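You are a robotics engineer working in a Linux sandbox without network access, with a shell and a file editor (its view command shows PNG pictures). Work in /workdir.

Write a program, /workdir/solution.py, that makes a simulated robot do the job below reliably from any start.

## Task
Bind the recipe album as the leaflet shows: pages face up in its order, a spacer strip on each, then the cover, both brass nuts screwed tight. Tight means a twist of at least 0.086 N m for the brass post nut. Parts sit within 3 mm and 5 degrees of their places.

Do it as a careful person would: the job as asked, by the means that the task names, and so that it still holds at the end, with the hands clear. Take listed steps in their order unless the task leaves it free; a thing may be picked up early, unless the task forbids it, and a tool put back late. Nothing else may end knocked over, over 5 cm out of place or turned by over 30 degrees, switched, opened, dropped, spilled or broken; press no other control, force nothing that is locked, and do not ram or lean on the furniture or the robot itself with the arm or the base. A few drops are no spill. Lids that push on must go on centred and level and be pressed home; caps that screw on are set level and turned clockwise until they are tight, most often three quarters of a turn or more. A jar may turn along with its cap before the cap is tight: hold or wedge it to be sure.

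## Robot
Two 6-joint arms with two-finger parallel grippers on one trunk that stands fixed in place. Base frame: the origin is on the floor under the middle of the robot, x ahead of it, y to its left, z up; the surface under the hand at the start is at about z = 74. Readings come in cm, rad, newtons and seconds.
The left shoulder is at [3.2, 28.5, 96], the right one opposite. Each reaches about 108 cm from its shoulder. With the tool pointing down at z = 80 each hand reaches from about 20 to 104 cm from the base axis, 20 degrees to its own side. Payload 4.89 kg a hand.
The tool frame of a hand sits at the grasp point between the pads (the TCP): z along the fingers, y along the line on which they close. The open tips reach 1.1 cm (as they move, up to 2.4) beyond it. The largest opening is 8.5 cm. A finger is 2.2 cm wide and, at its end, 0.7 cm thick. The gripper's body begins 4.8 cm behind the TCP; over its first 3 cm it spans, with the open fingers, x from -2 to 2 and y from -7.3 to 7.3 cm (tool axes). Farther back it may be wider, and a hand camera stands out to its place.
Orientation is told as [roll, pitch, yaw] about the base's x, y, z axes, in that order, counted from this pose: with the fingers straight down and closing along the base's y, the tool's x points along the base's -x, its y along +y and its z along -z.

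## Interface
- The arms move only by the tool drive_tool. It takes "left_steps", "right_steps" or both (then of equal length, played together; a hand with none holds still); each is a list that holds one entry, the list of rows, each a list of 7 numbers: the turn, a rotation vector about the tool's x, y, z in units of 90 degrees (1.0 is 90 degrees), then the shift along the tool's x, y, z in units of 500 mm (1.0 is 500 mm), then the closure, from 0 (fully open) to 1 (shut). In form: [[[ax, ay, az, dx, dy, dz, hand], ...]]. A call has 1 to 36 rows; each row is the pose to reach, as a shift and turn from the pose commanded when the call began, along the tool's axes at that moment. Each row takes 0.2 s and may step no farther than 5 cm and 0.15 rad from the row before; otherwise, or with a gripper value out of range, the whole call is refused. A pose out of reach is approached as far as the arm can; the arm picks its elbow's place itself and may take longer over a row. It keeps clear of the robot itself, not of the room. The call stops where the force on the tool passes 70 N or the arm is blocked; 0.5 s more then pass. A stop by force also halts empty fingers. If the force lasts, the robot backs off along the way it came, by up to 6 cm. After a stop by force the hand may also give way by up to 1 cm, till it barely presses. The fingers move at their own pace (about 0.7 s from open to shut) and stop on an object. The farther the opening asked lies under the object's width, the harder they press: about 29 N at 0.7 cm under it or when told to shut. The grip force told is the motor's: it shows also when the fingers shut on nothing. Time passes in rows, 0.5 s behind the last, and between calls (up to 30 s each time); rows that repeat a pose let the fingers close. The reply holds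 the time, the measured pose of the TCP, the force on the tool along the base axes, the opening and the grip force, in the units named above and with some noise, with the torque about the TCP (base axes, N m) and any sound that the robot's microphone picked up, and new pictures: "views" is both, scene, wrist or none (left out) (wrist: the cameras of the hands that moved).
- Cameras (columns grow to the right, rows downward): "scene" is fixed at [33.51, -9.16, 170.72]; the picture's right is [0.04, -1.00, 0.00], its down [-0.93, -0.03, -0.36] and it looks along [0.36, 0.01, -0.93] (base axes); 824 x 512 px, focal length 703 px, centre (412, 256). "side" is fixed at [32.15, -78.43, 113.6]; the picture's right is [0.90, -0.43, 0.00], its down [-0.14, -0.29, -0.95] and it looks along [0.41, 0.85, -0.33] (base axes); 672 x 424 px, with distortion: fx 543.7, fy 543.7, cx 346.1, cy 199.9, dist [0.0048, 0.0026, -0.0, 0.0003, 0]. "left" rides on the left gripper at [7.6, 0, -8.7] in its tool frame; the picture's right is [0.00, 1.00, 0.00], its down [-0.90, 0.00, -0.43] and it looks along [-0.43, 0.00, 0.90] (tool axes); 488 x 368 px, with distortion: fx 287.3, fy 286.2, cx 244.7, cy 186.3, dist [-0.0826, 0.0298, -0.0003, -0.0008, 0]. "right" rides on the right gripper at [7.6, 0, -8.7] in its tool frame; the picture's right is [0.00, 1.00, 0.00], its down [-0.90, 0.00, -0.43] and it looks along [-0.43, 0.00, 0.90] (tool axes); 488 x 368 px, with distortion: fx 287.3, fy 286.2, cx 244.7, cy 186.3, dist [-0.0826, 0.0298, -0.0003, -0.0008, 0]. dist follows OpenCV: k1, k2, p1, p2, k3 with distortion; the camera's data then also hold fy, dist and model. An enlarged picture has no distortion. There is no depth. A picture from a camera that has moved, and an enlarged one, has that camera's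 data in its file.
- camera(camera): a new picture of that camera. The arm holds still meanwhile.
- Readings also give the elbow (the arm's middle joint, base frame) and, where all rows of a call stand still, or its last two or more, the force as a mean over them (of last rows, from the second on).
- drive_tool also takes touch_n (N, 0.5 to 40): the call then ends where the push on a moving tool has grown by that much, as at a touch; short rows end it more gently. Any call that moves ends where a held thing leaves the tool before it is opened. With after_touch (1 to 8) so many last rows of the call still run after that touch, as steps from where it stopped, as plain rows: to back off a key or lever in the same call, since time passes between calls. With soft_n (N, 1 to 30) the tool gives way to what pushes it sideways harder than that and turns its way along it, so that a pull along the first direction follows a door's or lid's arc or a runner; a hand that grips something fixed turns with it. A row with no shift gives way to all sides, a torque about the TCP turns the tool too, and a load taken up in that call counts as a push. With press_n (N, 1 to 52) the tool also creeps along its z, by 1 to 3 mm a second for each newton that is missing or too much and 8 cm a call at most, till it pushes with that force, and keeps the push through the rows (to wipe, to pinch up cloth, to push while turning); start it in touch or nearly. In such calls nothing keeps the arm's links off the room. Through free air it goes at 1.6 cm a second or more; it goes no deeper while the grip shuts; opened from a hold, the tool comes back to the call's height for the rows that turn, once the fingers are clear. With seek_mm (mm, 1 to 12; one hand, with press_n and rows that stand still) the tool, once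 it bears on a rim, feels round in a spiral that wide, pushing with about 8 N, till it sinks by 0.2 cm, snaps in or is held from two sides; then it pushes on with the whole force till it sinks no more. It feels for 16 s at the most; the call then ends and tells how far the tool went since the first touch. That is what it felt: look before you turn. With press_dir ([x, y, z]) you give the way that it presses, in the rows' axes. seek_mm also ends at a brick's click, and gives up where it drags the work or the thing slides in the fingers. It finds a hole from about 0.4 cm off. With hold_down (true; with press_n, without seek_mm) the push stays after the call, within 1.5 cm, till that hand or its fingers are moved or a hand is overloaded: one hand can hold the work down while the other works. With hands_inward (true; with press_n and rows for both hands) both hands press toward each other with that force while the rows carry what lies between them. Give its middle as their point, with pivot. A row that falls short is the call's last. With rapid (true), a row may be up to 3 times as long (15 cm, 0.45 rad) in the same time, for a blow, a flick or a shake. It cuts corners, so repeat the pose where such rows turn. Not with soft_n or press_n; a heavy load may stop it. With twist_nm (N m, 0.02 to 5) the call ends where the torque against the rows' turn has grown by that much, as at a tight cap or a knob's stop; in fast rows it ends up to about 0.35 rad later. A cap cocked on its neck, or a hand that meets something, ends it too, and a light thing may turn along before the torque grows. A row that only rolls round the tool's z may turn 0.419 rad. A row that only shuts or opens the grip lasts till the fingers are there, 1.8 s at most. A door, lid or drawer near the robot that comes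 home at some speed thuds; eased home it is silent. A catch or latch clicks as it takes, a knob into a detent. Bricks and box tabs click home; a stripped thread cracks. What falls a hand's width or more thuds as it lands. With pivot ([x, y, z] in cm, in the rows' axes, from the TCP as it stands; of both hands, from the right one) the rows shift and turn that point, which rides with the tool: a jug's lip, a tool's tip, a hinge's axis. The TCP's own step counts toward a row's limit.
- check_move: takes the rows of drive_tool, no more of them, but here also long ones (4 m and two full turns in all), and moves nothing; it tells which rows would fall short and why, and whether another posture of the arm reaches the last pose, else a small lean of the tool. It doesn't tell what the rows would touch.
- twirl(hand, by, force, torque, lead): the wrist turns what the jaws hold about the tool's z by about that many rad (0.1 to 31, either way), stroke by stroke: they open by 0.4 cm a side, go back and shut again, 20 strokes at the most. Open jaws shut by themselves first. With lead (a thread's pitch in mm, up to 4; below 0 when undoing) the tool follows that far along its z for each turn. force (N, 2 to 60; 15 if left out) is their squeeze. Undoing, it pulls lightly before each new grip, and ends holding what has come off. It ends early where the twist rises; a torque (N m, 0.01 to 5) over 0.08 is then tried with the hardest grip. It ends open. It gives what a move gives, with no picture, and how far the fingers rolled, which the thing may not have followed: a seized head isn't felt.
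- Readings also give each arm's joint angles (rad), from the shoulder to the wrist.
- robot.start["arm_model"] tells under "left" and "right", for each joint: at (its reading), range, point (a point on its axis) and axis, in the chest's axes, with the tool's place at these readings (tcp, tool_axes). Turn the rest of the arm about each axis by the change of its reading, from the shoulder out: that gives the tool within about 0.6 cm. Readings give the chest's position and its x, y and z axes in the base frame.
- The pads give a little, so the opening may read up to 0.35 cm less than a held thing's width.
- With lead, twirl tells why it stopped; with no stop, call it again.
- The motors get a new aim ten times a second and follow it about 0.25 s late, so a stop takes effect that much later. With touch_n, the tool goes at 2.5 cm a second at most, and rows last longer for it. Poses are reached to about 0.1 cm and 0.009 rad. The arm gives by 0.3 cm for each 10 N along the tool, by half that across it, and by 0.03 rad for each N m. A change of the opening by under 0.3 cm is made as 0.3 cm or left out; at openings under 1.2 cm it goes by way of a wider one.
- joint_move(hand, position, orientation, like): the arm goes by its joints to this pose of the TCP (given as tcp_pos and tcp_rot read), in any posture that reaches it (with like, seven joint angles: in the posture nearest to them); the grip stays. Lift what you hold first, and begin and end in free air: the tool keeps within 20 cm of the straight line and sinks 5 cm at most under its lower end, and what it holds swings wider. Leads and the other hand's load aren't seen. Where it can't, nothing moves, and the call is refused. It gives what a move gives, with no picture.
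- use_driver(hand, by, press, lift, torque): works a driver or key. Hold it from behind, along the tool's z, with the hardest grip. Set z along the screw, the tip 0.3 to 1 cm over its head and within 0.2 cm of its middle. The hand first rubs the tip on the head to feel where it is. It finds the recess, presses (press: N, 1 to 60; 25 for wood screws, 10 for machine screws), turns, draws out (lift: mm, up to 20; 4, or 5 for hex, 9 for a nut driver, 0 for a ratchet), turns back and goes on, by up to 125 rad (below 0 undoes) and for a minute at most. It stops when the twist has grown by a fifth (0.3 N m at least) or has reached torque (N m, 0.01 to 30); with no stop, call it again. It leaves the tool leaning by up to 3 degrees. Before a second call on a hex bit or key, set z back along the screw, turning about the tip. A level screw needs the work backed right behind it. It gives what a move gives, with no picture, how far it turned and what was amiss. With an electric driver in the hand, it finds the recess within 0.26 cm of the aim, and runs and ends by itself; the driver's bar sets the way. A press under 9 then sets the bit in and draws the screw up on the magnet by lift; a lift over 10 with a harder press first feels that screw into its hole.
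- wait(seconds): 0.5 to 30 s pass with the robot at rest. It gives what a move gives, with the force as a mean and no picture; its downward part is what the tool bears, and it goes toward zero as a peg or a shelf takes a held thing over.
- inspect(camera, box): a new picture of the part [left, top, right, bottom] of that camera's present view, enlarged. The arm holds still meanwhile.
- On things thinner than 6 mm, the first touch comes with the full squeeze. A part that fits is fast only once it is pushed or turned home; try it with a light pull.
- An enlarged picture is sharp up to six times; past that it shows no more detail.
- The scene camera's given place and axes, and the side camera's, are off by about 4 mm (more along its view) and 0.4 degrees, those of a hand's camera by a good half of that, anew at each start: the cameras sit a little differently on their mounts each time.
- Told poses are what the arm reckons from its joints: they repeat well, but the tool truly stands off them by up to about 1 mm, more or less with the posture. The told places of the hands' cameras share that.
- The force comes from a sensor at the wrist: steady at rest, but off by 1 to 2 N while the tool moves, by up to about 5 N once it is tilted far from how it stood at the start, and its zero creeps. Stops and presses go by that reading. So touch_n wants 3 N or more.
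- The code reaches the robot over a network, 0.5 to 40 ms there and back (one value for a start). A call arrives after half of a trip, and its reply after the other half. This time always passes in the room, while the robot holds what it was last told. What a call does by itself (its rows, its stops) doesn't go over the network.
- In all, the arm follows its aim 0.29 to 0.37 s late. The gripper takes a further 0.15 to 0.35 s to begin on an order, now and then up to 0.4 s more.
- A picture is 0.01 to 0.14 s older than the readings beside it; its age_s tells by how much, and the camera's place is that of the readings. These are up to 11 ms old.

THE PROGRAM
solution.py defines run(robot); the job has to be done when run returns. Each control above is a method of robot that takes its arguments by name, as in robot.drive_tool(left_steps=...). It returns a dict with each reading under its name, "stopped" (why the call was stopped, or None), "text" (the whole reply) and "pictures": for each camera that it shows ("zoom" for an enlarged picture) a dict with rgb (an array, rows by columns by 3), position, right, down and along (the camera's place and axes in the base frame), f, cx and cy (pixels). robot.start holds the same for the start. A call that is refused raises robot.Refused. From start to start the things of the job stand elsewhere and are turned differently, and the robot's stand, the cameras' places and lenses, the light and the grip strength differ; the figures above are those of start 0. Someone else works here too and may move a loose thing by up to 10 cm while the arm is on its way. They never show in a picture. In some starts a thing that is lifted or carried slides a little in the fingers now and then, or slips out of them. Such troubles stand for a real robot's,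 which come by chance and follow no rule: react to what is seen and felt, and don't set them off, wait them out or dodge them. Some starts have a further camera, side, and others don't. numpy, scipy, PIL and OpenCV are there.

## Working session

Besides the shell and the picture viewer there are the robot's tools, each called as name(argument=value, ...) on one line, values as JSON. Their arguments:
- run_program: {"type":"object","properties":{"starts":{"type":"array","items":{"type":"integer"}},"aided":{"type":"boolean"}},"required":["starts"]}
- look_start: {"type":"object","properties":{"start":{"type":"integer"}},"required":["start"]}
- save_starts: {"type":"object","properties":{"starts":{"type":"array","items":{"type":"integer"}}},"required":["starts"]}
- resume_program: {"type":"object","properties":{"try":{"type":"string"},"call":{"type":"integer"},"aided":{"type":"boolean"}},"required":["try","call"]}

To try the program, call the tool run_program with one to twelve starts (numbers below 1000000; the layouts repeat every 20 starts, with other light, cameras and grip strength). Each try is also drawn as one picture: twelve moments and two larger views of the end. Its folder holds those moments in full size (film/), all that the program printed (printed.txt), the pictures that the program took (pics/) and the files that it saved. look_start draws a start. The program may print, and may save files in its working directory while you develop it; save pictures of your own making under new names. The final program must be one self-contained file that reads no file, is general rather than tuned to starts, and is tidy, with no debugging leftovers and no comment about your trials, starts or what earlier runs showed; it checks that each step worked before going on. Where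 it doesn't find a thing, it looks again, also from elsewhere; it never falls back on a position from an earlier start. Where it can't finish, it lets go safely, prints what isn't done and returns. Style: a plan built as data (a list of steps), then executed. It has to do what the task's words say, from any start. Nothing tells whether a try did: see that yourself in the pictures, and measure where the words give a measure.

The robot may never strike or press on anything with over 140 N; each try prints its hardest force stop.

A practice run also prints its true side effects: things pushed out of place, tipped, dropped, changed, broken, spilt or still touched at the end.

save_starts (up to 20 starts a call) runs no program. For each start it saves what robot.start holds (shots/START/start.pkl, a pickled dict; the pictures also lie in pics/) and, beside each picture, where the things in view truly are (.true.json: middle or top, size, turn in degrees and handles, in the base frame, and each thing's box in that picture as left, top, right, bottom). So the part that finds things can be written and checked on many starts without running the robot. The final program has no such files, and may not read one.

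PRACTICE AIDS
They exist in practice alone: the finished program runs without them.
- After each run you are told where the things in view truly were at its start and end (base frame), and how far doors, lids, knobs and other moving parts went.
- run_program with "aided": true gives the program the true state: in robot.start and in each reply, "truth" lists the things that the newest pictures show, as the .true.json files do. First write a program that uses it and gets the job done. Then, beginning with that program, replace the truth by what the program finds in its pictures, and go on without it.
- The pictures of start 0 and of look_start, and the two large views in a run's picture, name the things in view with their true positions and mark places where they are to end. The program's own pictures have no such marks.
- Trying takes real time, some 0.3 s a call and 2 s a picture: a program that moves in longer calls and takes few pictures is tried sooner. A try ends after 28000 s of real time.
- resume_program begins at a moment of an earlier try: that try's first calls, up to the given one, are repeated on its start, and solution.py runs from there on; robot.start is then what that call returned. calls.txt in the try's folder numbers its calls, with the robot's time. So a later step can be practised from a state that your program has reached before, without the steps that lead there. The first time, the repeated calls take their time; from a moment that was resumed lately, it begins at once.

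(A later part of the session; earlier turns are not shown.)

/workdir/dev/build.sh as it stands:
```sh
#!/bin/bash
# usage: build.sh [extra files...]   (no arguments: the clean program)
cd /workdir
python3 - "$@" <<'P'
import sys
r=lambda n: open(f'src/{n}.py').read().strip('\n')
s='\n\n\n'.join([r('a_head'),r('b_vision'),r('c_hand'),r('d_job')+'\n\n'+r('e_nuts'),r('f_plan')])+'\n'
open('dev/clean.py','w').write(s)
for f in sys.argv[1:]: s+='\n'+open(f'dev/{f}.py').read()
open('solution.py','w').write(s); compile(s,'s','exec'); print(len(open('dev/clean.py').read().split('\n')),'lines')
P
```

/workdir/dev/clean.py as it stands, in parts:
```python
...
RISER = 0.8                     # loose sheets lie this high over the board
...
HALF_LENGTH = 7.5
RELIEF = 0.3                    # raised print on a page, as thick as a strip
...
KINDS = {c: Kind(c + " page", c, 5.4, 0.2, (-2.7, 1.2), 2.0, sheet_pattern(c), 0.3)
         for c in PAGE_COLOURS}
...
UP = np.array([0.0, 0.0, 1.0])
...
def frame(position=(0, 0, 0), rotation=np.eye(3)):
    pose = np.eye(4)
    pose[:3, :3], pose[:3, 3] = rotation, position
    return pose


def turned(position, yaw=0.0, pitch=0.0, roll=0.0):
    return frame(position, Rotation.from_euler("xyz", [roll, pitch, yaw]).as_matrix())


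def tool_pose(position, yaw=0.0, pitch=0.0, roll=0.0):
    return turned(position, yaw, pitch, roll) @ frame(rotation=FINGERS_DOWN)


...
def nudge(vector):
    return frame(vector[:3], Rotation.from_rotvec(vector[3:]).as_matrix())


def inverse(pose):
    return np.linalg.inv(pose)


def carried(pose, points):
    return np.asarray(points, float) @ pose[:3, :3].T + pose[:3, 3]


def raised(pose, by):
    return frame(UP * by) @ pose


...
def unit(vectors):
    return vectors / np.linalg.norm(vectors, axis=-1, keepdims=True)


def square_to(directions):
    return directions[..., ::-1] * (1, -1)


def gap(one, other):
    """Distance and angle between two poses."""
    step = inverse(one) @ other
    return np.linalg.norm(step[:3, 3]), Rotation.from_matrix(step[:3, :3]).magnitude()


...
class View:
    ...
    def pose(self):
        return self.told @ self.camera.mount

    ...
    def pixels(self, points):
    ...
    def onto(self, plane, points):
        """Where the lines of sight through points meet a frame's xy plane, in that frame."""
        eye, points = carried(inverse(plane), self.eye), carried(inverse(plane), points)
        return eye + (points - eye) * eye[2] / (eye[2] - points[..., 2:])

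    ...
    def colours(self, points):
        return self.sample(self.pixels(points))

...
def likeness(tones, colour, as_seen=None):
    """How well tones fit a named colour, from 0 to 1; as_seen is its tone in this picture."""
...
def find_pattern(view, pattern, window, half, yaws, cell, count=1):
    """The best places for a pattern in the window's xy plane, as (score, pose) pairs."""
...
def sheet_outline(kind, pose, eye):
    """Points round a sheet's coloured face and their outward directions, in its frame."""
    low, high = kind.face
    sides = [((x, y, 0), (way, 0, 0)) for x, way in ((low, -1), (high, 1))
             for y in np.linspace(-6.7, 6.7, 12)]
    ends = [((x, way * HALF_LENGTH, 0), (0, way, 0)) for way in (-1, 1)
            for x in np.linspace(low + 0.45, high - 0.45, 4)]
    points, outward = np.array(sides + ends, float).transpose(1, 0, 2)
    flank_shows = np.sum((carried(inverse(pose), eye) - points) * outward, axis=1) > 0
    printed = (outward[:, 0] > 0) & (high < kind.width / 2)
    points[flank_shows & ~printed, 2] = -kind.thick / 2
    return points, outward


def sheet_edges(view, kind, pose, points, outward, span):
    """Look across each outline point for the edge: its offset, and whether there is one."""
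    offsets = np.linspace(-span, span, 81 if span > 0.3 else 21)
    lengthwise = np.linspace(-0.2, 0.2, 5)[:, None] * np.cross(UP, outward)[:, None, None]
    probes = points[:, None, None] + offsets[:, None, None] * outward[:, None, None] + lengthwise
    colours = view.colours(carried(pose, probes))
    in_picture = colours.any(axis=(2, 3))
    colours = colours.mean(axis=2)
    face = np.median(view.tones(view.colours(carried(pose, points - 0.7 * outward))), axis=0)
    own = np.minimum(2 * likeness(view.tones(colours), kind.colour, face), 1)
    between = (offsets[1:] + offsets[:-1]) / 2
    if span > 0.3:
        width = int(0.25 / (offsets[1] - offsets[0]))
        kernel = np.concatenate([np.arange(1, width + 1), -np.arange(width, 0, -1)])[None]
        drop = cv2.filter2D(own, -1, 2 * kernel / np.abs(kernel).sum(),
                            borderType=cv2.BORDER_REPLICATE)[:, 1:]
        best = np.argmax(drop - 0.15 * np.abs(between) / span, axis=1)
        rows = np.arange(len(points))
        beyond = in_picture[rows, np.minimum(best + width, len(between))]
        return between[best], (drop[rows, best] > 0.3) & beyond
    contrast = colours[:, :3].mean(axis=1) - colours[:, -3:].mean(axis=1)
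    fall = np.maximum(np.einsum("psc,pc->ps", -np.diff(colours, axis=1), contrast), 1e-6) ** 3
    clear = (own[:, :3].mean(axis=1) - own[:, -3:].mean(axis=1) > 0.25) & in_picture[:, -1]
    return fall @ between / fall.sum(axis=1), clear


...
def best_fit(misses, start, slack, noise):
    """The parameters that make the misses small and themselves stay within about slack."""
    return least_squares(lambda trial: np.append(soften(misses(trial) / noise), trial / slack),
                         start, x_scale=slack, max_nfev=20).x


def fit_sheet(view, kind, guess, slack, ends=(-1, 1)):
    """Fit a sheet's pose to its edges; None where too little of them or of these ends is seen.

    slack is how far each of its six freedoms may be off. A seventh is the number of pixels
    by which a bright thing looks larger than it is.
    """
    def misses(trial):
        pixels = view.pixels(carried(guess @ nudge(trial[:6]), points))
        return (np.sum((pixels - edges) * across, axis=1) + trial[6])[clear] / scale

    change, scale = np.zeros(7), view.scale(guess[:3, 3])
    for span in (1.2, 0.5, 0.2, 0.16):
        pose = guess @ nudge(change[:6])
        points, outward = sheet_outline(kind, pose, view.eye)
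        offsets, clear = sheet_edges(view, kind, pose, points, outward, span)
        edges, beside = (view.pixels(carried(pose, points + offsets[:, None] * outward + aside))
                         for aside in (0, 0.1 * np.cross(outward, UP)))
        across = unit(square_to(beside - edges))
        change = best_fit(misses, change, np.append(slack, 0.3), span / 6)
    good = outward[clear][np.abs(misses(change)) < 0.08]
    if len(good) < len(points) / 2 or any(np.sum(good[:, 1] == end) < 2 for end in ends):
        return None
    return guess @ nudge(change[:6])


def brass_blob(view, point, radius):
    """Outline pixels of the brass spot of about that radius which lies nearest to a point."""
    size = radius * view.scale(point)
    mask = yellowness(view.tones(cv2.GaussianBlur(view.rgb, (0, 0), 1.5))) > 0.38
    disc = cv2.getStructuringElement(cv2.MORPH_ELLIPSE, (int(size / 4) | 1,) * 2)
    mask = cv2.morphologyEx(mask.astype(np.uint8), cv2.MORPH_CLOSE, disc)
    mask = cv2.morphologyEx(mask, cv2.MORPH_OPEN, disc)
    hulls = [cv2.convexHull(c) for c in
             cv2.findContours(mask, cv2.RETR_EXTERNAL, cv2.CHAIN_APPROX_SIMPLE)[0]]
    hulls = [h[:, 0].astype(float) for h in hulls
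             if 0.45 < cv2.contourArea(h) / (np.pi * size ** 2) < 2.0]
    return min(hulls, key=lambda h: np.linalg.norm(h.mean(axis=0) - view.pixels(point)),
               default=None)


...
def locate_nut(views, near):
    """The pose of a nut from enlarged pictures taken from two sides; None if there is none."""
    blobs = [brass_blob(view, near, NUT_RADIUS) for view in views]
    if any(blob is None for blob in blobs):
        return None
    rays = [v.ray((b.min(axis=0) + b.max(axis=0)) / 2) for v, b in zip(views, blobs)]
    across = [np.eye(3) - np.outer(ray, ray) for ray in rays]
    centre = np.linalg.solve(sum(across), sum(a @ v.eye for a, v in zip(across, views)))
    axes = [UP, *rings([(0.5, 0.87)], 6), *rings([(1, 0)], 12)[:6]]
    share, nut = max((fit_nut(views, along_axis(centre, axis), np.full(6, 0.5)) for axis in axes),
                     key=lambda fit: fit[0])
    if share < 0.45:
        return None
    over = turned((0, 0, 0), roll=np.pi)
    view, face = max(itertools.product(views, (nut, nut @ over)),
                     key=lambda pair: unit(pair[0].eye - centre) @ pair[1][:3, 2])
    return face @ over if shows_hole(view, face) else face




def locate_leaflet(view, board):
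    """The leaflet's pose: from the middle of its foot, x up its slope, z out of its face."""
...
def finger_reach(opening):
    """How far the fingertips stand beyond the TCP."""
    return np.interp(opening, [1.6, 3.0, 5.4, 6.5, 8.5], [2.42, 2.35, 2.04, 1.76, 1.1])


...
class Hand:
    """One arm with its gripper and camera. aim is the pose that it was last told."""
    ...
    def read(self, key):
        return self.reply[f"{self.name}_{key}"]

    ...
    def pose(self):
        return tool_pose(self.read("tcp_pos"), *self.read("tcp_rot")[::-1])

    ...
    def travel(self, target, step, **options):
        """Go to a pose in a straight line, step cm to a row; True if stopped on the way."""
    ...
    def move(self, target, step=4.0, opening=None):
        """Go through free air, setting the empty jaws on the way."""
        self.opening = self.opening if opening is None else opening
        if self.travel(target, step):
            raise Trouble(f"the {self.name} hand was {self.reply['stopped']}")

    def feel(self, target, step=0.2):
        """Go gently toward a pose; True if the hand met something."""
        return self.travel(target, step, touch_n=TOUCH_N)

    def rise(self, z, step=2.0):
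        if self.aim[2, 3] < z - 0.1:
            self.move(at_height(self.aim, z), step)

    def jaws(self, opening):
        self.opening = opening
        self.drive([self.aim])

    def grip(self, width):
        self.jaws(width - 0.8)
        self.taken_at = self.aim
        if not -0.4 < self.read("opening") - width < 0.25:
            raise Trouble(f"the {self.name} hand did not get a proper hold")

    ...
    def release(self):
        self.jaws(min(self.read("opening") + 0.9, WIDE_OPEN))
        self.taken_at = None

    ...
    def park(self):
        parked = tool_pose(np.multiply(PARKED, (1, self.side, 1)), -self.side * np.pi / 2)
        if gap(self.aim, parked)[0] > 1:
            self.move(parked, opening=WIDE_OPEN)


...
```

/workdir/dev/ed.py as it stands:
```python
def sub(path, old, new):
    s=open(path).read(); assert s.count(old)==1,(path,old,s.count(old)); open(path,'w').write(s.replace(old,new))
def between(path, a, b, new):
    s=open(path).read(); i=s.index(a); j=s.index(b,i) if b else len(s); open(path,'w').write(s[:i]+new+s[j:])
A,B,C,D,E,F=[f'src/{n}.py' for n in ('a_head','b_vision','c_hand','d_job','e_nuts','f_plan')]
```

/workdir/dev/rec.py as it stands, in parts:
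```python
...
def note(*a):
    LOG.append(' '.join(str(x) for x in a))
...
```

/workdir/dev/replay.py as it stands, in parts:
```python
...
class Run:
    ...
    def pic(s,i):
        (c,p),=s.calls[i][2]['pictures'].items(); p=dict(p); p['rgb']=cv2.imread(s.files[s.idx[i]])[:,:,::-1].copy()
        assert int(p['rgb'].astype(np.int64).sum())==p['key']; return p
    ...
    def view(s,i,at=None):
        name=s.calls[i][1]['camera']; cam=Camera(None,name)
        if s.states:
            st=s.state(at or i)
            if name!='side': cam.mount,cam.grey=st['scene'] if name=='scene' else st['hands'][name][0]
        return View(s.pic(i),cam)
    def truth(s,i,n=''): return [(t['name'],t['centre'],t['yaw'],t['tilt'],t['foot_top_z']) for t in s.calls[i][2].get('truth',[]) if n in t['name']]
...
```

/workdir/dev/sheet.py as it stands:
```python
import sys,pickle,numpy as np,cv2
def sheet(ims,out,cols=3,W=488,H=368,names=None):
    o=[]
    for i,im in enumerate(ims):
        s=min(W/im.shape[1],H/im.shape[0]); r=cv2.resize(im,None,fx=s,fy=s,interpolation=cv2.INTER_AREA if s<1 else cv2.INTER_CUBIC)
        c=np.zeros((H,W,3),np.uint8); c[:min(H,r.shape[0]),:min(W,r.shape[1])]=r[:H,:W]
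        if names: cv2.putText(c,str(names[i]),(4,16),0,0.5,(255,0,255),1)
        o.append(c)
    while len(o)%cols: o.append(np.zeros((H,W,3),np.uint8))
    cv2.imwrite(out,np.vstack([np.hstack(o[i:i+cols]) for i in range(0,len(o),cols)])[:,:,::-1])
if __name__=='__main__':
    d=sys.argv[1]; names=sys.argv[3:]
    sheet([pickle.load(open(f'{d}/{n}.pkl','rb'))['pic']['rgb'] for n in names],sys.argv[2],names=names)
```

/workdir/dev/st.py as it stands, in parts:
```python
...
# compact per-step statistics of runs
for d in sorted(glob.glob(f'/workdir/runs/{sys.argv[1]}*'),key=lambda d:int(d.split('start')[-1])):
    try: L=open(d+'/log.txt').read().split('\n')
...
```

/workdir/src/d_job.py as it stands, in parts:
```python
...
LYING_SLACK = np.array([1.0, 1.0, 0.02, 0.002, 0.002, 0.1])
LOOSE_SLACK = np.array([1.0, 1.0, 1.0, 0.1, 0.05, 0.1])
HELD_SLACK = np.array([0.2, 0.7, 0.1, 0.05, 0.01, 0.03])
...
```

```bash
cd /workdir && grep -A1 '#103 camera' runs/016_start13/log.txt | tail -1; python3 - <<'P'
import sys; sys.path.insert(0,'dev')
from replay import *
a=Run('016_start13'); b=Run('016_start2'); c=Run('016_start18'); d=Run('016_start11'); e=Run('016_start19')
print(d.truth(331,'title'),d.truth(346,'title'),c.truth(311,'title'))
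def crop(r,i,p,k=70):
    v=r.view(i); u=v.pixels(np.array(p,float)).astype(int); return v.rgb[max(u[1]-k*3//4,0):u[1]+k*3//4,max(u[0]-k,0):u[0]+k].astype(np.uint8)
sheet([a.pic(103)['rgb'],crop(b,265,(53,-30,76)),crop(c,311,(69,-27,76)),d.pic(331)['rgb'],d.pic(346)['rgb'],e.pic(443)['rgb']],'dev/a1.png')
P
```

```text
    > fit_sheet spacer strip zs0.1 None guess [68.78  5.91 80.81] r[-0.   0.1 -0. ]
[('album title cover', [67.9, -12.2, 77.2], -93.0, 15, [75.1, 79.3])] [('album title cover', [68.8, -12.0, 76.3], -98.0, 23, [75.1, 77.4])] [('album title cover', [68.6, -27.0, 75.7], -90.0, 170, [75.1, 76.3])]
```

View /workdir/dev/a1.png

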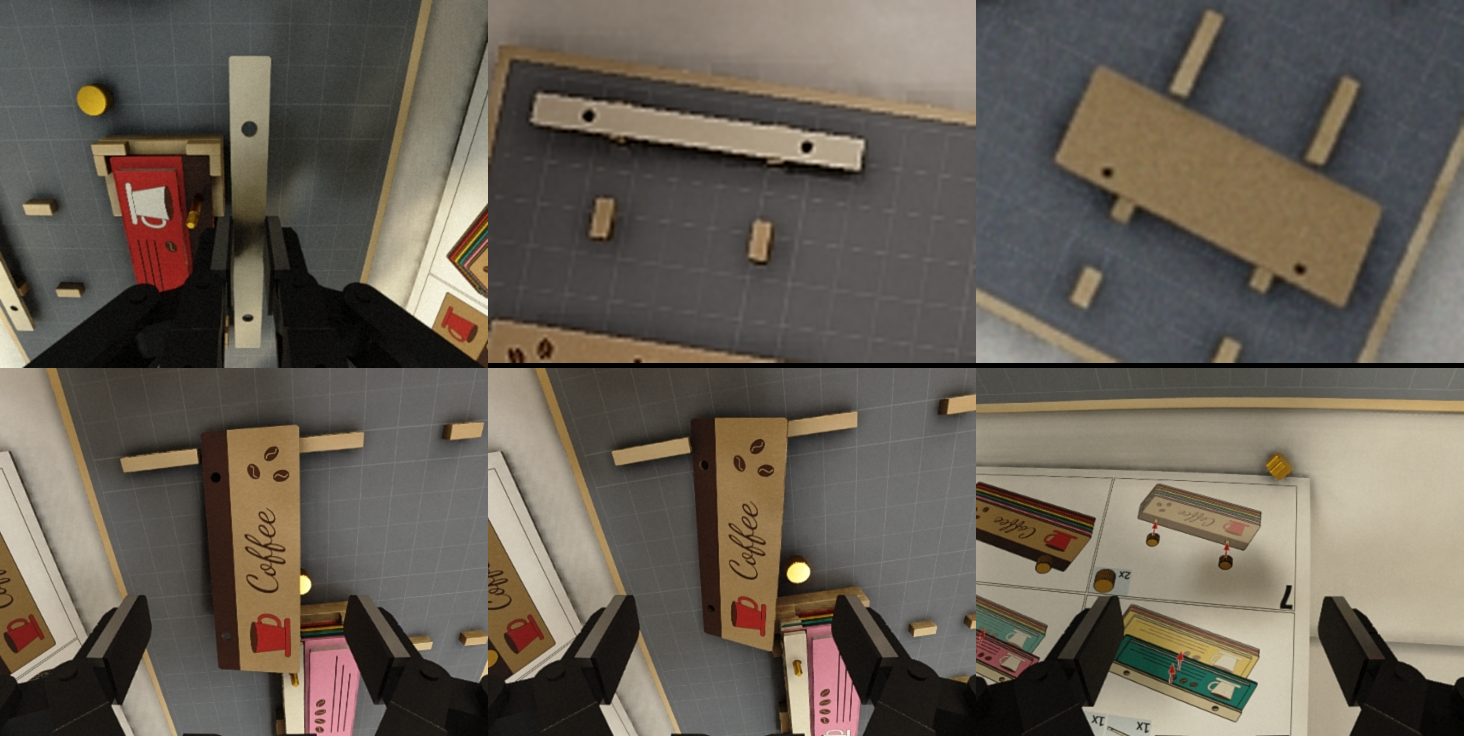

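```bash
cd /workdir && cat > dev/drift.py <<'P'
import sys; sys.path.insert(0,'dev')
from replay import *
for d in sorted(glob.glob(f'runs/{sys.argv[1]}*')):
    r=Run(d[5:]); last=None; out=[]; first=None
    for i,c in enumerate(r.calls):
        if isinstance(c[2],str): continue
        t=r.truth(i,'project')
        if t:
            cur=(*t[0][1][:2],t[0][2]); first=first or cur
            if last and cur!=last: out.append(f"{i}:{r.states[max(k for k in r.states if k<i-2)][0][:12]}{tuple(np.round(np.subtract(cur,first),1).tolist())}")
            last=cur
    print(d[5:],' '.join(out))
P
python3 dev/drift.py 01[56]
cat > dev/t7.py <<'P'
# scores of true and false sheets in all overview pictures
import sys; sys.path.insert(0,'dev')
from replay import *
from multiprocessing import Pool
def work(d):
    cv2.setNumThreads(1)
    r=Run(d[5:]); res={}
    for n,(aim,st) in r.states.items():
        if 'lay' not in aim: continue
        name='strip' if 'strip' in aim else 'cover' if 'cover' in aim else aim.split()[2]; kind=KINDS[name]
        i=next(j for j in range(n+1,len(r.calls)) if r.calls[j][0]=='camera'); v=r.view(i); b=st['b']
        yaws=np.radians(np.arange(-90,90 if name=='strip' else 270,3))
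        f=find_pattern(v,kind.pattern,raised(b['board'],RISER+RELIEF),(27,45),yaws,0.3,count=8)
        T=[t[1] for t in r.truth(i,kind.name) if t[1][2]<76.5]
        for s,p in f:
            up,ac,_=v.onto(b['leaflet'],p[:3,3])
            if up>2 and abs(ac)<22: continue
            ok=any(np.hypot(*(p[:2,3]-t[:2]))<1.5 for t in T)
            al=np.all(np.abs(carried(inverse(b['album']),p[:3,3])[:2])<(5,4))
            res.setdefault((name if name in('strip','cover') else 'page','T' if ok else 'A' if al else 'F'),[]).append(s)
    return d[5:]+' '+' | '.join(f"{k} "+' '.join(f"{w}{(min if w=='T' else max)(res[k,w]):.2f}" for w in 'TFA' if (k,w) in res) for k in('strip','page','cover'))
with Pool(6) as p: print('\n'.join(p.map(work,sorted(glob.glob(f'runs/{sys.argv[1]}*')))))
P
nproc; time python3 dev/t7.py 01[56]
```

```text
015_start0 368:screw a nut (0.0, 0.1, 0.0)
015_start3 438:screw a nut (0.0, -0.1, 0.0)
015_start7 369:screw a nut (0.0, -0.1, 0.0) 383:screw a nut (-0.1, -0.1, 0.0) 384:screw a nut (0.0, -0.1, 0.0)
016_start1 
016_start11 
016_start13 
016_start15 
016_start16 475:screw a nut (0.0, -0.1, 0.0)
016_start18 307:lay the cove(0.2, 0.0, 0.0)
016_start19 
016_start2 358:screw a nut (0.0, 0.1, 0.0) 484:screw a nut (0.0, 0.2, 0.0) 492:screw a nut (0.0, 0.3, 0.0)
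016_start4 
016_start5 
016_start7 334:lay the cove(0.1, 0.0, 0.0)
016_start8 
2
015_start0 strip T0.45 | page F0.66 A0.18 | cover T1.08 F0.47
015_start3 strip T0.45 | page F0.65 | cover T1.08 F0.47
015_start7 strip T0.51 F0.19 | page F0.65 A0.19 | cover T1.04 F0.47
016_start1 strip T0.69 F0.20 | page F0.60 A0.18 | cover T1.02 F0.45
016_start11 strip T0.51 F0.24 | page F0.63 | cover T0.80 F0.99 A0.42
016_start13 strip T0.59 F0.42 | page F0.64 A0.18 | cover 
016_start15 strip T0.68 F0.30 A0.51 | page F0.64 | cover 
016_start16 strip T0.53 F0.26 | page F0.60 | cover T1.04 F0.44
016_start18 strip T0.51 F0.29 | page F0.66 | cover T0.42 F0.45
016_start19 strip T0.50 | page F0.66 | cover T1.00 F0.45
016_start2 strip T0.35 F0.22 | page F0.68 | cover T1.03 F0.46
016_start4 strip T0.59 F0.21 | page F0.62 | cover T1.04 F0.45
016_start5 strip T0.62 F0.32 | page F0.63 | cover T1.02 F0.43
016_start7 strip T0.52 F0.19 | page F0.65 A0.19 | cover T1.04 F0.47
016_start8 strip T0.46 F0.35 | page F0.64 | cover T1.08 F0.47
real	0m52.991s
user	1m43.343s
sys	0m0.411s
```

```bash
cd /workdir && cat > dev/x2.py <<'P'
def dev_run(robot):
    H={n:Hand(robot,n) for n in('left','right')}
    for h in H.values(): h.park()
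    def tr(n):
        T=[t for t in robot.camera(camera='scene')['truth'] if n in t['name']]; return T[0] if T else None
    B=np.array(tr('project')['centre']); h=H['right']
    for name,kind,spot in (('title',KINDS['cover'],(10,0)),('yellow',KINDS['yellow'],(10,0))):
        h.park(); c=np.array(tr(name)['centre']); top=75.9+kind.thick; R=finger_reach(5.4)
        g=tool_pose((*c[:2],top+R-kind.thick-0.3),np.pi/2)
        h.move(raised(g,5),opening=6.4); h.move(g,step=1); h.grip(5.4); h.move(raised(g,6))
        p=tool_pose((B[0]+spot[0],B[1]+spot[1],75.1+R),np.pi/2)
        h.move(raised(p,6.5)); h.move(raised(p,1)); h.feel(raised(p,-1)); z=h.pose[2,3]; note('TOUCH',name,z-75.1)
        h.release(); h.move(raised(p,3))
        for dz,op in ((0.05,6.4),(-0.05,6.4),(-0.15,6.4),(-0.3,6.4),(-0.15,5.9)):
            t=[t for t in robot.camera(camera='right')['truth'] if name in t['name']][0]; note('  T',t['centre'],t['yaw'],t['tilt'])
            q=tool_pose((*t['centre'][:2],z+dz),np.radians(t['yaw']+180))
            h.move(raised(q,1.5),opening=op); h.move(q,step=0.3); h.jaws(4.6); o=h.read('opening'); F=h.read('contact_force')
            h.travel(raised(q,1),0.5); h.travel(raised(q,1)@frame((3,0,0)),3); h.travel(raised(q,1),3)
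            note('RES',name,dz,op,'opening',o,F,'after lift',h.read('opening'))
            if h.read('opening')>5: h.feel(q)
            h.jaws(6.4); h.move(raised(q,3))
        h.move(q,step=0.3); h.jaws(4.6); h.travel(raised(q,6),1); h.travel(raised(g,6),3); h.travel(raised(g,0.3),1); h.jaws(6.4); h.move(raised(g,8))
P
dev/build.sh rec x2
```

```text
1203 lines
```

run_program(starts=[13], aided=true)

```text
start 13: the program ran to its end; ended at 7 s after 3 calls; force stops 0; side effects: none; picture: runs/017_start13/film.png
truly, at the start (base frame, cm): red recipe page middle [72.7, 24.0, 76.1], turned -90.0 degrees; spacer strip middle [55.5, 1.0, 76.0], turned -90.0 degrees; yellow recipe page middle [72.7, -22.0, 76.1], turned -90.0 degrees; spacer strip middle [51.0, 1.0, 76.0], turned -90.0 degrees; teal recipe page middle [53.3, 24.0, 76.1], turned -90.0 degrees; spacer strip middle [55.5, -22.0, 76.0], turned -90.0 degrees; pink recipe page middle [63.0, 24.0, 76.1], turned -90.0 degrees; spacer strip middle [51.0, -22.0, 76.0], turned -90.0 degrees; album title cover middle [63.5, -22.0, 76.0], turned -90.0 degrees; brass post nut middle [60.7, 11.3, 75.6], turned -39.0 degrees; brass post nut middle [74.7, -10.3, 75.6], turned 38.0 degrees; album back cover middle [64.0, 1.0, 77.9], turned -90.0 degrees; grey project board middle [63.0, 1.0, 75.5], turned -90.0 degrees; album leaflet middle [91.7, 5.6, 87.3], turned -89.0 degrees
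truly, at the end (base frame, cm): red recipe page middle [72.7, 24.0, 76.1], turned -90.0 degrees; spacer strip middle [55.5, 1.0, 76.0], turned -90.0 degrees; yellow recipe page middle [72.7, -22.0, 76.1], turned -90.0 degrees; spacer strip middle [51.0, 1.0, 76.0], turned -90.0 degrees; teal recipe page middle [53.3, 24.0, 76.1], turned -90.0 degrees; spacer strip middle [55.5, -22.0, 76.0], turned -90.0 degrees; pink recipe page middle [63.0, 24.0, 76.1], turned -90.0 degrees; spacer strip middle [51.0, -22.0, 76.0], turned -90.0 degrees; album title cover middle [63.5, -22.0, 76.0], turned -90.0 degrees; brass post nut middle [60.7, 11.3, 75.6], turned -39.0 degrees; brass post nut middle [74.7, -10.3, 75.6], turned 38.0 degrees
~~~~~~~^^^^^
  File "solution.py", line 1285, in dev_run
    B=np.array(tr('project')['centre']); h=H['right']
               ~~~~~~~~~~~~~^^^^^^^^^^
TypeError: 'NoneType' object is not subscriptable

clock 6.5 real 6 calls 4
```

```bash
cd /workdir && sed -i "s/B=np.array(tr('project')\['centre'\])/B=(63,1)/" dev/x2.py && dev/build.sh rec x2
```

```text
1203 lines
```

run_program(starts=[13], aided=true)

```text
start 13: the program ran to its end; ended at 188 s after 131 calls; force stops 1, the hardest at 70 N; side effects: none; picture: runs/018_start13/film.png
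truly, at the start (base frame, cm): red recipe page middle [72.7, 24.0, 76.1], turned -90.0 degrees; spacer strip middle [55.5, 1.0, 76.0], turned -90.0 degrees; yellow recipe page middle [72.7, -22.0, 76.1], turned -90.0 degrees; spacer strip middle [51.0, 1.0, 76.0], turned -90.0 degrees; teal recipe page middle [53.3, 24.0, 76.1], turned -90.0 degrees; spacer strip middle [55.5, -22.0, 76.0], turned -90.0 degrees; pink recipe page middle [63.0, 24.0, 76.1], turned -90.0 degrees; spacer strip middle [51.0, -22.0, 76.0], turned -90.0 degrees; album title cover middle [63.5, -22.0, 76.0], turned -90.0 degrees; brass post nut middle [60.7, 11.3, 75.6], turned -39.0 degrees; brass post nut middle [74.7, -10.3, 75.6], turned 38.0 degrees; album back cover middle [64.0, 1.0, 77.9], turned -90.0 degrees; grey project board middle [63.0, 1.0, 75.5], turned -90.0 degrees; album leaflet middle [91.7, 5.6, 87.3], turned -89.0 degrees
truly, at the end (base frame, cm): red recipe page middle [72.7, 24.0, 76.1], turned -90.0 degrees; spacer strip middle [55.5, 1.0, 76.0], turned -90.0 degrees; yellow recipe page middle [74.6, 1.1, 75.3], turned -90.0 degrees; spacer strip middle [51.0, 1.0, 76.0], turned -90.0 degrees; teal recipe page middle [53.3, 24.0, 76.1], turned -90.0 degrees; spacer strip middle [55.5, -22.0, 76.0], turned -90.0 degrees; pink recipe page middle [63.0, 24.0, 76.1], turned -90.0 degrees; spacer strip middle [51.0, -22.0, 76.0], turned -90.0 degrees; album title cover middle [63.5, -22.0, 76.0], turned -90.0 degrees; brass post nut middle [60.7, 11.3, 75.6], turned -39.0 degrees; brass post nut middle [74.7, -10.5, 75.6], turned 38.0 degrees; album back cover middle [64.0, 1.0, 77.9], turned -90.0 degrees; grey project board middle [63.0, 1.0, 75.5], turned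 -90.0 degrees; album leaflet middle [91.7, 5.6, 87.3], turned -89.0 degrees
clock 187.9 real 283 calls 132
```

```bash
cd /workdir && grep 'RES\|TOUCH\|  T ' $(ls -d runs/*_start13 | tail -1)/log.txt
```

```text
TOUCH title 2.0800000000000125
  T [73.1, 1.0, 75.2] -90.0 0
RES title 0.05 6.4 opening 4.64 [-1.4, -1.2, 5.8] after lift 4.6
  T [73.1, 1.0, 75.2] -90.0 0
RES title -0.05 6.4 opening 5.4 [0.5, -0.2, 0.6] after lift 5.4
  T [73.2, 1.0, 75.2] -90.0 0
RES title -0.15 6.4 opening 5.4 [-0.4, 1.9, 2.5] after lift 5.4
  T [73.3, 0.9, 75.2] -90.0 0
RES title -0.3 6.4 opening 5.4 [-1.2, -2.5, 4.8] after lift 5.4
  T [73.4, 0.9, 75.2] -90.0 0
RES title -0.15 5.9 opening 5.4 [-0.2, -0.3, 2.8] after lift 5.4
TOUCH yellow 2.0600000000000023
  T [73.1, 1.1, 75.3] -90.0 0
RES yellow 0.05 6.4 opening 4.67 [0.5, -0.6, 4.1] after lift 4.67
  T [73.3, 1.1, 75.3] -90.0 0
RES yellow -0.05 6.4 opening 4.81 [1.9, -0.4, 2.4] after lift 4.6
  T [73.4, 1.0, 75.3] -90.0 0
RES yellow -0.15 6.4 opening 4.67 [-1.5, -1.8, 8.9] after lift 4.56
  T [73.9, 1.0, 75.3] -90.0 0
RES yellow -0.3 6.4 opening 4.6 [1.2, 0.0, -0.7] after lift 4.6
  T [74.3, 1.1, 75.3] -90.0 0
RES yellow -0.15 5.9 opening 4.67 [0.3, -1.5, 7.0] after lift 4.64
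```

```bash
cd /workdir && grep 'STOP' runs/018_start13/log.txt | grep -v 'changed by as much' | cut -c1-260; cat > dev/x2.py <<'P'
def dev_run(robot):
    H={n:Hand(robot,n) for n in('left','right')}
    for h in H.values(): h.park()
    h=H['right']; R=finger_reach(5.4)
    g=tool_pose((72.7,-22,75.6+R),np.pi/2)
    h.move(raised(g,5),opening=6.4); h.move(g,step=1); h.grip(5.4); h.move(raised(g,6))
    p=tool_pose((73,1,75.1+R),np.pi/2)
    h.move(raised(p,6.5)); h.move(raised(p,1)); h.feel(raised(p,-1))
    h.release(); h.move(raised(p,3))
    def T(name='yellow'):
        t=min([t for t in robot.camera(camera='right')['truth'] if name in t['name']],key=lambda t:np.linalg.norm(t['centre']-h.pose[:3,3])); note('  T',t['centre'],t['yaw'],t['tilt'],'hand',h.pose[:3,3]); return t
    def trial(name,x,top,w,dz,op):
        t=T(name)
        q=tool_pose((t['centre'][0]+x,t['centre'][1],top+finger_reach(w)+dz),np.radians(t['yaw']+180))
        h.move(raised(q,1.0),opening=op); h.feel(raised(q,-0.5),step=0.15); z=h.pose[2,3]; note('TOUCH',op,z-75.1,finger_reach(op))
        h.travel(q,0.2); h.jaws(w-0.8); o=h.read('opening'); F=h.read('contact_force')
        h.travel(raised(q,1),0.5); h.travel(raised(q,1)@frame((3,0,0)),3); h.travel(raised(q,1),3)
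        note('RES',name,dz,op,'opening',o,F,'after lift',h.read('opening')); T(name)
        if h.read('opening')>w-0.5: h.feel(q)
        h.jaws(op); h.move(raised(q,3))
    for dz,op in ((0,4.8),(-0.1,4.8),(-0.2,4.8),(-0.3,4.8),(-0.15,6.4)): trial('yellow',-0.6,75.3,3.6,dz,op)
    R=finger_reach(1.4); g=tool_pose((55.5,-22,75.6+R),np.pi/2); h.rise(85)
    h.move(raised(g,7),opening=2.4); h.move(g,step=1); h.grip(1.4); h.move(raised(g,7))
    p=tool_pose((69,1,75.1+R),np.pi/2); p=tool_pose((43,-10,74+R),np.pi/2)
    h.move(raised(p,8.5)); h.move(raised(p,1)); h.feel(raised(p,-1)); h.release(); h.move(raised(p,3))
    for dz in (0.1,0.05,0,-0.1,-0.2): trial('strip',0,74.0,1.4,dz,2.4)
P
dev/build.sh rec x2
```

```text
  #92 132.6 r dev_run.jaws p[73.34, 1.11, 77.44] r[-0.004, -0.002, 1.573] F[1.9, -0.4, 2.4] T[0.06, 0.15, 0.0] op 4.81 STOP stopped in row 1 (right hand): the force on the tool passed its limit at 70 N (the readings are from after the stop); the commanded pose
  #102 144.8 r run.dev_run p[73.42, 1.02, 77.85] r[-0.001, -0.003, 1.573] F[1.2, 0.1, -1.0] T[-0.01, 0.18, -0.02] op 4.56 STOP stopped in row 3 (right hand): the held thing left the tool; the commanded pose is now the measured one
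  #110 154.6 r dev_run.jaws p[73.83, 1.05, 77.49] r[-0.003, -0.004, 1.574] F[1.2, 0.0, -0.7] T[0.01, 0.17, 0.01] op 4.6 STOP stopped in row 1 (right hand): the held thing left the tool; the commanded pose is now the measured one
1203 lines
```

run_program(starts=[13], aided=true)

```text
start 13: the program ran to its end; ended at 178 s after 140 calls; force stops 0; side effects: none; picture: runs/019_start13/film.png
truly, at the start (base frame, cm): red recipe page middle [72.7, 24.0, 76.1], turned -90.0 degrees; spacer strip middle [55.5, 1.0, 76.0], turned -90.0 degrees; yellow recipe page middle [72.7, -22.0, 76.1], turned -90.0 degrees; spacer strip middle [51.0, 1.0, 76.0], turned -90.0 degrees; teal recipe page middle [53.3, 24.0, 76.1], turned -90.0 degrees; spacer strip middle [55.5, -22.0, 76.0], turned -90.0 degrees; pink recipe page middle [63.0, 24.0, 76.1], turned -90.0 degrees; spacer strip middle [51.0, -22.0, 76.0], turned -90.0 degrees; album title cover middle [63.5, -22.0, 76.0], turned -90.0 degrees; brass post nut middle [60.7, 11.3, 75.6], turned -39.0 degrees; brass post nut middle [74.7, -10.3, 75.6], turned 38.0 degrees; album back cover middle [64.0, 1.0, 77.9], turned -90.0 degrees; grey project board middle [63.0, 1.0, 75.5], turned -90.0 degrees; album leaflet middle [91.7, 5.6, 87.3], turned -89.0 degrees
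truly, at the end (base frame, cm): red recipe page middle [72.7, 24.0, 76.1], turned -90.0 degrees; spacer strip middle [55.5, 1.0, 76.0], turned -90.0 degrees; yellow recipe page middle [74.1, 1.1, 75.3], turned -90.0 degrees; spacer strip middle [51.0, 1.0, 76.0], turned -90.0 degrees; teal recipe page middle [53.3, 24.0, 76.1], turned -90.0 degrees; spacer strip middle [43.4, -10.0, 74.1], turned -90.0 degrees; pink recipe page middle [63.0, 24.0, 76.1], turned -90.0 degrees; spacer strip middle [51.0, -22.0, 76.0], turned -90.0 degrees; album title cover middle [63.5, -22.0, 76.0], turned -90.0 degrees; brass post nut middle [60.7, 11.3, 75.6], turned -39.0 degrees; brass post nut middle [74.7, -10.3, 75.6], turned 38.0 degrees; grey project board middle [63.0, 1.0, 75.5], turned -90.0 degrees; album back cover middle [64.0, 1.0, 77.9], turned -90.0 degrees
clock 178.5 real 232 calls 141
```

```bash
cd /workdir && grep 'RES\|TOUCH\|  T ' $(ls -d runs/*_start13 | tail -1)/log.txt
```

```text
  T [73.1, 1.0, 75.3] -90.0 0 hand [73.02  0.98 80.13]
TOUCH 4.8 2.3300000000000125 2.1175
RES yellow 0 4.8 opening 3.29 [0.2, -0.5, 2.2] after lift 3.29
  T [73.3, 1.1, 76.2] -90.0 0 hand [72.47  1.05 78.54]
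  T [73.3, 1.1, 75.3] -90.0 0 hand [72.51  1.02 80.63]
TOUCH 4.8 2.3200000000000074 2.1175
RES yellow -0.1 4.8 opening 3.29 [0.4, -0.6, 3.0] after lift 3.29
  T [73.5, 1.1, 76.1] -90.0 0 hand [72.72  1.13 78.43]
  T [73.5, 1.0, 75.3] -90.0 0 hand [72.74  1.13 80.49]
TOUCH 4.8 2.3400000000000034 2.1175
RES yellow -0.2 4.8 opening 3.29 [-0.3, -0.8, 5.1] after lift 3.29
  T [73.7, 1.0, 76.0] -90.0 0 hand [72.9   0.97 78.33]
  T [73.7, 1.1, 75.3] -90.0 0 hand [72.86  1.03 80.38]
TOUCH 4.8 2.3200000000000074 2.1175
RES yellow -0.3 4.8 opening 3.29 [-3.2, -2.0, 8.0] after lift 3.29
  T [73.8, 1.1, 75.9] -90.0 0 hand [73.03  1.14 78.24]
  T [73.9, 1.1, 75.3] -90.0 0 hand [73.14  1.16 80.29]
TOUCH 6.4 1.8400000000000034 1.7854545454545454
RES yellow -0.15 6.4 opening 3.29 [0.7, -1.3, 2.9] after lift 3.29
  T [74.1, 1.1, 76.1] -90.0 0 hand [73.3   1.12 78.43]
  T [43.1, -10.0, 74.1] -90.0 0 hand [ 42.95 -10.02  79.44]
TOUCH 2.4 1.3300000000000125 2.38
RES strip 0.1 2.4 opening 0.61 [-0.4, -0.9, 4.6] after lift 0.61
  T [43.2, -10.0, 74.1] -90.0 0 hand [ 43.06 -10.04  77.47]
  T [43.2, -10.0, 74.1] -90.0 0 hand [ 43.05 -10.05  79.49]
TOUCH 2.4 1.3200000000000074 2.38
RES strip 0.05 2.4 opening 1.41 [1.1, -0.2, -0.6] after lift 1.41
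  T [43.2, -10.0, 75.2] -90.0 0 hand [ 43.2  -10.03  77.45]
  T [43.2, -10.0, 74.1] -90.0 0 hand [ 43.19 -10.05  79.52]
TOUCH 2.4 1.3200000000000074 2.38
RES strip 0 2.4 opening 1.41 [0.7, -1.8, -0.6] after lift 1.41
  T [43.2, -9.9, 75.1] -90.0 0 hand [43.2  -9.98 77.4 ]
  T [43.3, -9.9, 74.1] -90.0 0 hand [ 43.17 -10.02  79.4 ]
TOUCH 2.4 1.3000000000000114 2.38
RES strip -0.1 2.4 opening 1.41 [-0.6, 0.1, 2.5] after lift 1.41
  T [43.3, -10.0, 75.0] -90.0 0 hand [43.23 -9.93 77.25]
  T [43.4, -9.9, 74.1] -90.0 0 hand [43.27 -9.93 79.29]
TOUCH 2.4 1.3300000000000125 2.38
RES strip -0.2 2.4 opening 1.41 [0.3, -1.5, 5.6] after lift 1.41
  T [43.4, -10.0, 74.9] -90.0 0 hand [43.35 -9.95 77.14]
```

```bash
cd /workdir && cp -r src dev/src_016 && python3 - <<'P'
exec(open('dev/ed.py').read())
sub(B,'''    face = np.median(view.tones(view.colours(carried(pose, points - 0.7 * outward))), axis=0)
    own = np.minimum(2 * likeness(view.tones(colours), kind.colour, face), 1)
''','''    own = np.minimum(2 * likeness(view.tones(colours), kind.colour,
                                  face_tones(view, pose, points - 0.7 * outward)[:, None]), 1)
''')
sub(B,'def sheet_edges(','''def face_tones(view, pose, points):
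    """The tone of a sheet's face round each point: one hue, but light and shade as they fall."""
    nearby = points[:, None] + np.outer(np.linspace(-1, 1, 5), (0, 1, 0))
    tones = view.tones(view.colours(carried(pose, nearby.clip(-7, 7))))
    face = np.median(tones, axis=1)
    face[:, :2] = np.median(face[:, :2], axis=0)
    return face


def sheet_edges(''')
between(B,'def fit_sheet(','def brass_blob(','''def fit_sheet(views, kind, guess, slack):
    """Fit a sheet's pose to its edges: the share of its sides and ends that fits, and the pose.

    slack is how far each of its six freedoms may be off. A seventh is the number of pixels
    by which a bright thing looks larger than it is.
    """
    def sighting(view, pose, span):
        points, outward = sheet_outline(kind, pose, view.eye)
        offsets, clear = sheet_edges(view, kind, pose, points, outward, span)
        edges, beside = (view.pixels(carried(pose, points + offsets[:, None] * outward + aside))
                         for aside in (0, 0.1 * np.cross(outward, UP)))
        return view, points[clear], edges[clear], unit(square_to(beside - edges))[clear]

    def misses(trial):
        pose = guess @ nudge(trial[:6])
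        return np.concatenate([np.sum((view.pixels(carried(pose, points)) - edges) * across, axis=1)
                               + trial[6] for view, points, edges, across in sightings]) / scale

    change, scale = np.zeros(7), views[0].scale(guess[:3, 3])
    for span in (1.2, 0.5, 0.2, 0.16):
        sightings = [sighting(view, guess @ nudge(change[:6]), span) for view in views]
        change = best_fit(misses, change, np.append(slack, 0.3), span / 6)
    at_end = np.concatenate([np.abs(points[:, 1]) == HALF_LENGTH for _, points, _, _ in sightings])
    weights = np.where(at_end, 0.2 / END_POINTS, 0.3 / SIDE_POINTS) / len(views)
    return weights @ np.exp(-(misses(change) / 0.08) ** 4), guess @ nudge(change[:6])


def locate_sheet(views, kind, rough):
    """The pose of a sheet that may lean on something, from two pictures; None if it isn't there."""
    leans = sorted(itertools.product((0, -0.4, 0.4), (0, -0.2, 0.2), (0, 1.5, 3.5)),
                   key=np.count_nonzero)
    fits = []
    for pitch, roll, rise in leans:
        window = raised(rough, rise) @ turned((0, 0, 0), 0, pitch, roll)
        _, guess = find_pattern(views[-1], kind.pattern, window, (kind.width / 2 + 2.5, 11),
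                                np.radians(np.arange(-9, 10, 1.5)), 0.2)[0]
        fits.append(fit_sheet(views, kind, guess, np.array([1, 1, 1, 0.15, 0.2, 0.1])))
        if fits[-1][0] > 0.8:
            break
    share, sheet = max(fits, key=lambda fit: fit[0])
    return sheet if share > 0.5 else None


''')
sub(B,'np.linspace(-6.7, 6.7, 12)','np.linspace(-6.7, 6.7, SIDE_POINTS)')
sub(B,'high - 0.45, 4)]','high - 0.45, END_POINTS)]')
sub(B,'seeing\n\n\n','seeing\n\nSIDE_POINTS, END_POINTS = 12, 4     # places at which the edges of a sheet are looked for\n\n\n')
sub(B,'else face\n\n\n\n\n','else face\n\n\n')
P
dev/build.sh; cat > dev/t8.py <<'P'
# replay single-view sheet fits of old runs with the present code
import sys,re; sys.path.insert(0,'dev')
from replay import *
from multiprocessing import Pool
def pose(t):
    a,b=re.findall(r'\[([^]]*)\]',t)[:2]; return nudge(np.append(np.array(a.split(),float),np.radians(np.array(b.split(),float))))
def work(d):
    cv2.setNumThreads(1)
    r=Run(d[5:]); L=open(r.dir+'/log.txt').read().split('\n'); res={}
    for k,l in enumerate(L):
        if 'fit_sheet' in l and ' camera ' in L[k-1]:
            i=int(L[k-1].split()[0][1:]); who=L[k-1].split()[-1]; kind=next(K for K in KINDS.values() if K.name in l); g=pose(l.split('guess')[1])
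            sh,p=fit_sheet([r.view(i)],kind,g,{'take_sheet':LYING_SLACK,'thread':HELD_SLACK,'check_layer':LOOSE_SLACK/2}[who])
            dd=gap(p,pose(l.split(' zs')[1]))[0] if 'None' not in l else -1
            res.setdefault((who[:3],kind.holes==0),[]).append((sh,dd,i))
    return d[5:]+' '+' '.join(f"{k[0]}{'S' if k[1] else 'P'} {min(v)[0]:.2f}@{min(v)[2]} d{max(x[1] for x in v):.2f}" for k,v in sorted(res.items()))
with Pool(2) as p: print('\n'.join(p.map(work,sorted(glob.glob(f'runs/{sys.argv[1]}*')))))
P
time python3 dev/t8.py 01[56]
```

```text
1230 lines
015_start0 cheP 0.85@325 d0.01 cheS 0.77@101 d0.02 takP 0.95@56 d0.01 takS 1.00@149 d0.01 thrP 0.89@310 d0.02 thrS 0.92@93 d0.01
015_start3 cheP 0.73@335 d0.08 cheS 0.75@180 d0.03 takP 0.75@73 d0.01 takS 1.00@104 d0.01 thrP 0.89@141 d0.01 thrS 0.88@172 d0.01
015_start7 cheP 0.79@327 d0.02 cheS 0.80@101 d0.02 takP 0.95@313 d0.01 takS 1.00@282 d0.01 thrP 0.87@319 d0.01 thrS 0.90@93 d0.01
016_start1 cheP 0.68@321 d0.01 cheS 0.57@101 d0.03 takP 0.95@307 d0.01 takS 1.00@211 d0.01 thrP 0.87@248 d0.01 thrS 0.87@93 d0.01
016_start11 cheP 0.95@70 d0.01 cheS 0.87@101 d0.02 takP 0.49@331 d0.01 takS 0.99@283 d0.01 thrP 0.87@256 d0.01 thrS 0.90@225 d0.01
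016_start13 cheP 0.95@73 d0.01 takP 0.95@56 d0.01 takS 1.00@139 d0.01 thrP 0.90@62 d0.00 thrS 0.67@103 d-1.00
016_start15 cheP 0.90@70 d0.02 cheS 0.70@101 d0.19 takP 0.95@56 d0.00 takS 1.00@87 d0.01 thrP 0.90@62 d0.00 thrS 0.90@93 d0.01
016_start16 cheP 0.76@355 d0.01 cheS 0.75@113 d0.04 takP 0.95@56 d0.01 takS 1.00@310 d0.01 thrP 0.84@207 d0.01 thrS 0.87@96 d0.01
016_start18 cheP 0.92@70 d0.01 cheS 0.87@101 d0.03 takP 0.95@304 d0.01 takS 1.00@211 d0.00 thrP 0.85@248 d0.01 thrS 0.95@155 d0.01
016_start19 cheP 0.88@352 d0.68 cheS 0.85@176 d0.01 takP 0.95@56 d0.01 takS 1.00@292 d0.01 thrP 0.88@344 d0.01 thrS 0.88@93 d0.01
016_start2 cheP 0.82@320 d0.01 cheS 0.82@163 d0.02 takP 0.95@56 d0.01 takS 1.00@87 d0.01 thrP 0.85@248 d0.01 thrS 0.93@281 d0.01
016_start4 cheP 0.82@334 d0.02 cheS 0.47@101 d0.14 takP 0.95@320 d0.01 takS 1.00@227 d0.01 thrP 0.87@264 d0.01 thrS 0.90@162 d0.01
016_start5 cheP 0.83@323 d0.01 cheS 0.75@101 d0.03 takP 0.95@309 d0.01 takS 1.00@214 d0.00 thrP 0.89@315 d0.01 thrS 0.92@158 d0.01
016_start7 cheP 0.86@360 d0.02 cheS 0.75@101 d0.91 takP 0.95@331 d0.01 takS 1.00@149 d0.01 thrP 0.87@352 d0.01 thrS 0.90@93 d0.01
016_start8 cheP 0.80@318 d0.01 cheS 0.80@101 d0.06 takP 0.95@304 d0.01 takS 1.00@211 d0.01 thrP 0.85@124 d0.01 thrS 0.92@155 d0.01
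real	0m7.664s
user	0m13.133s
sys	0m0.403s
```

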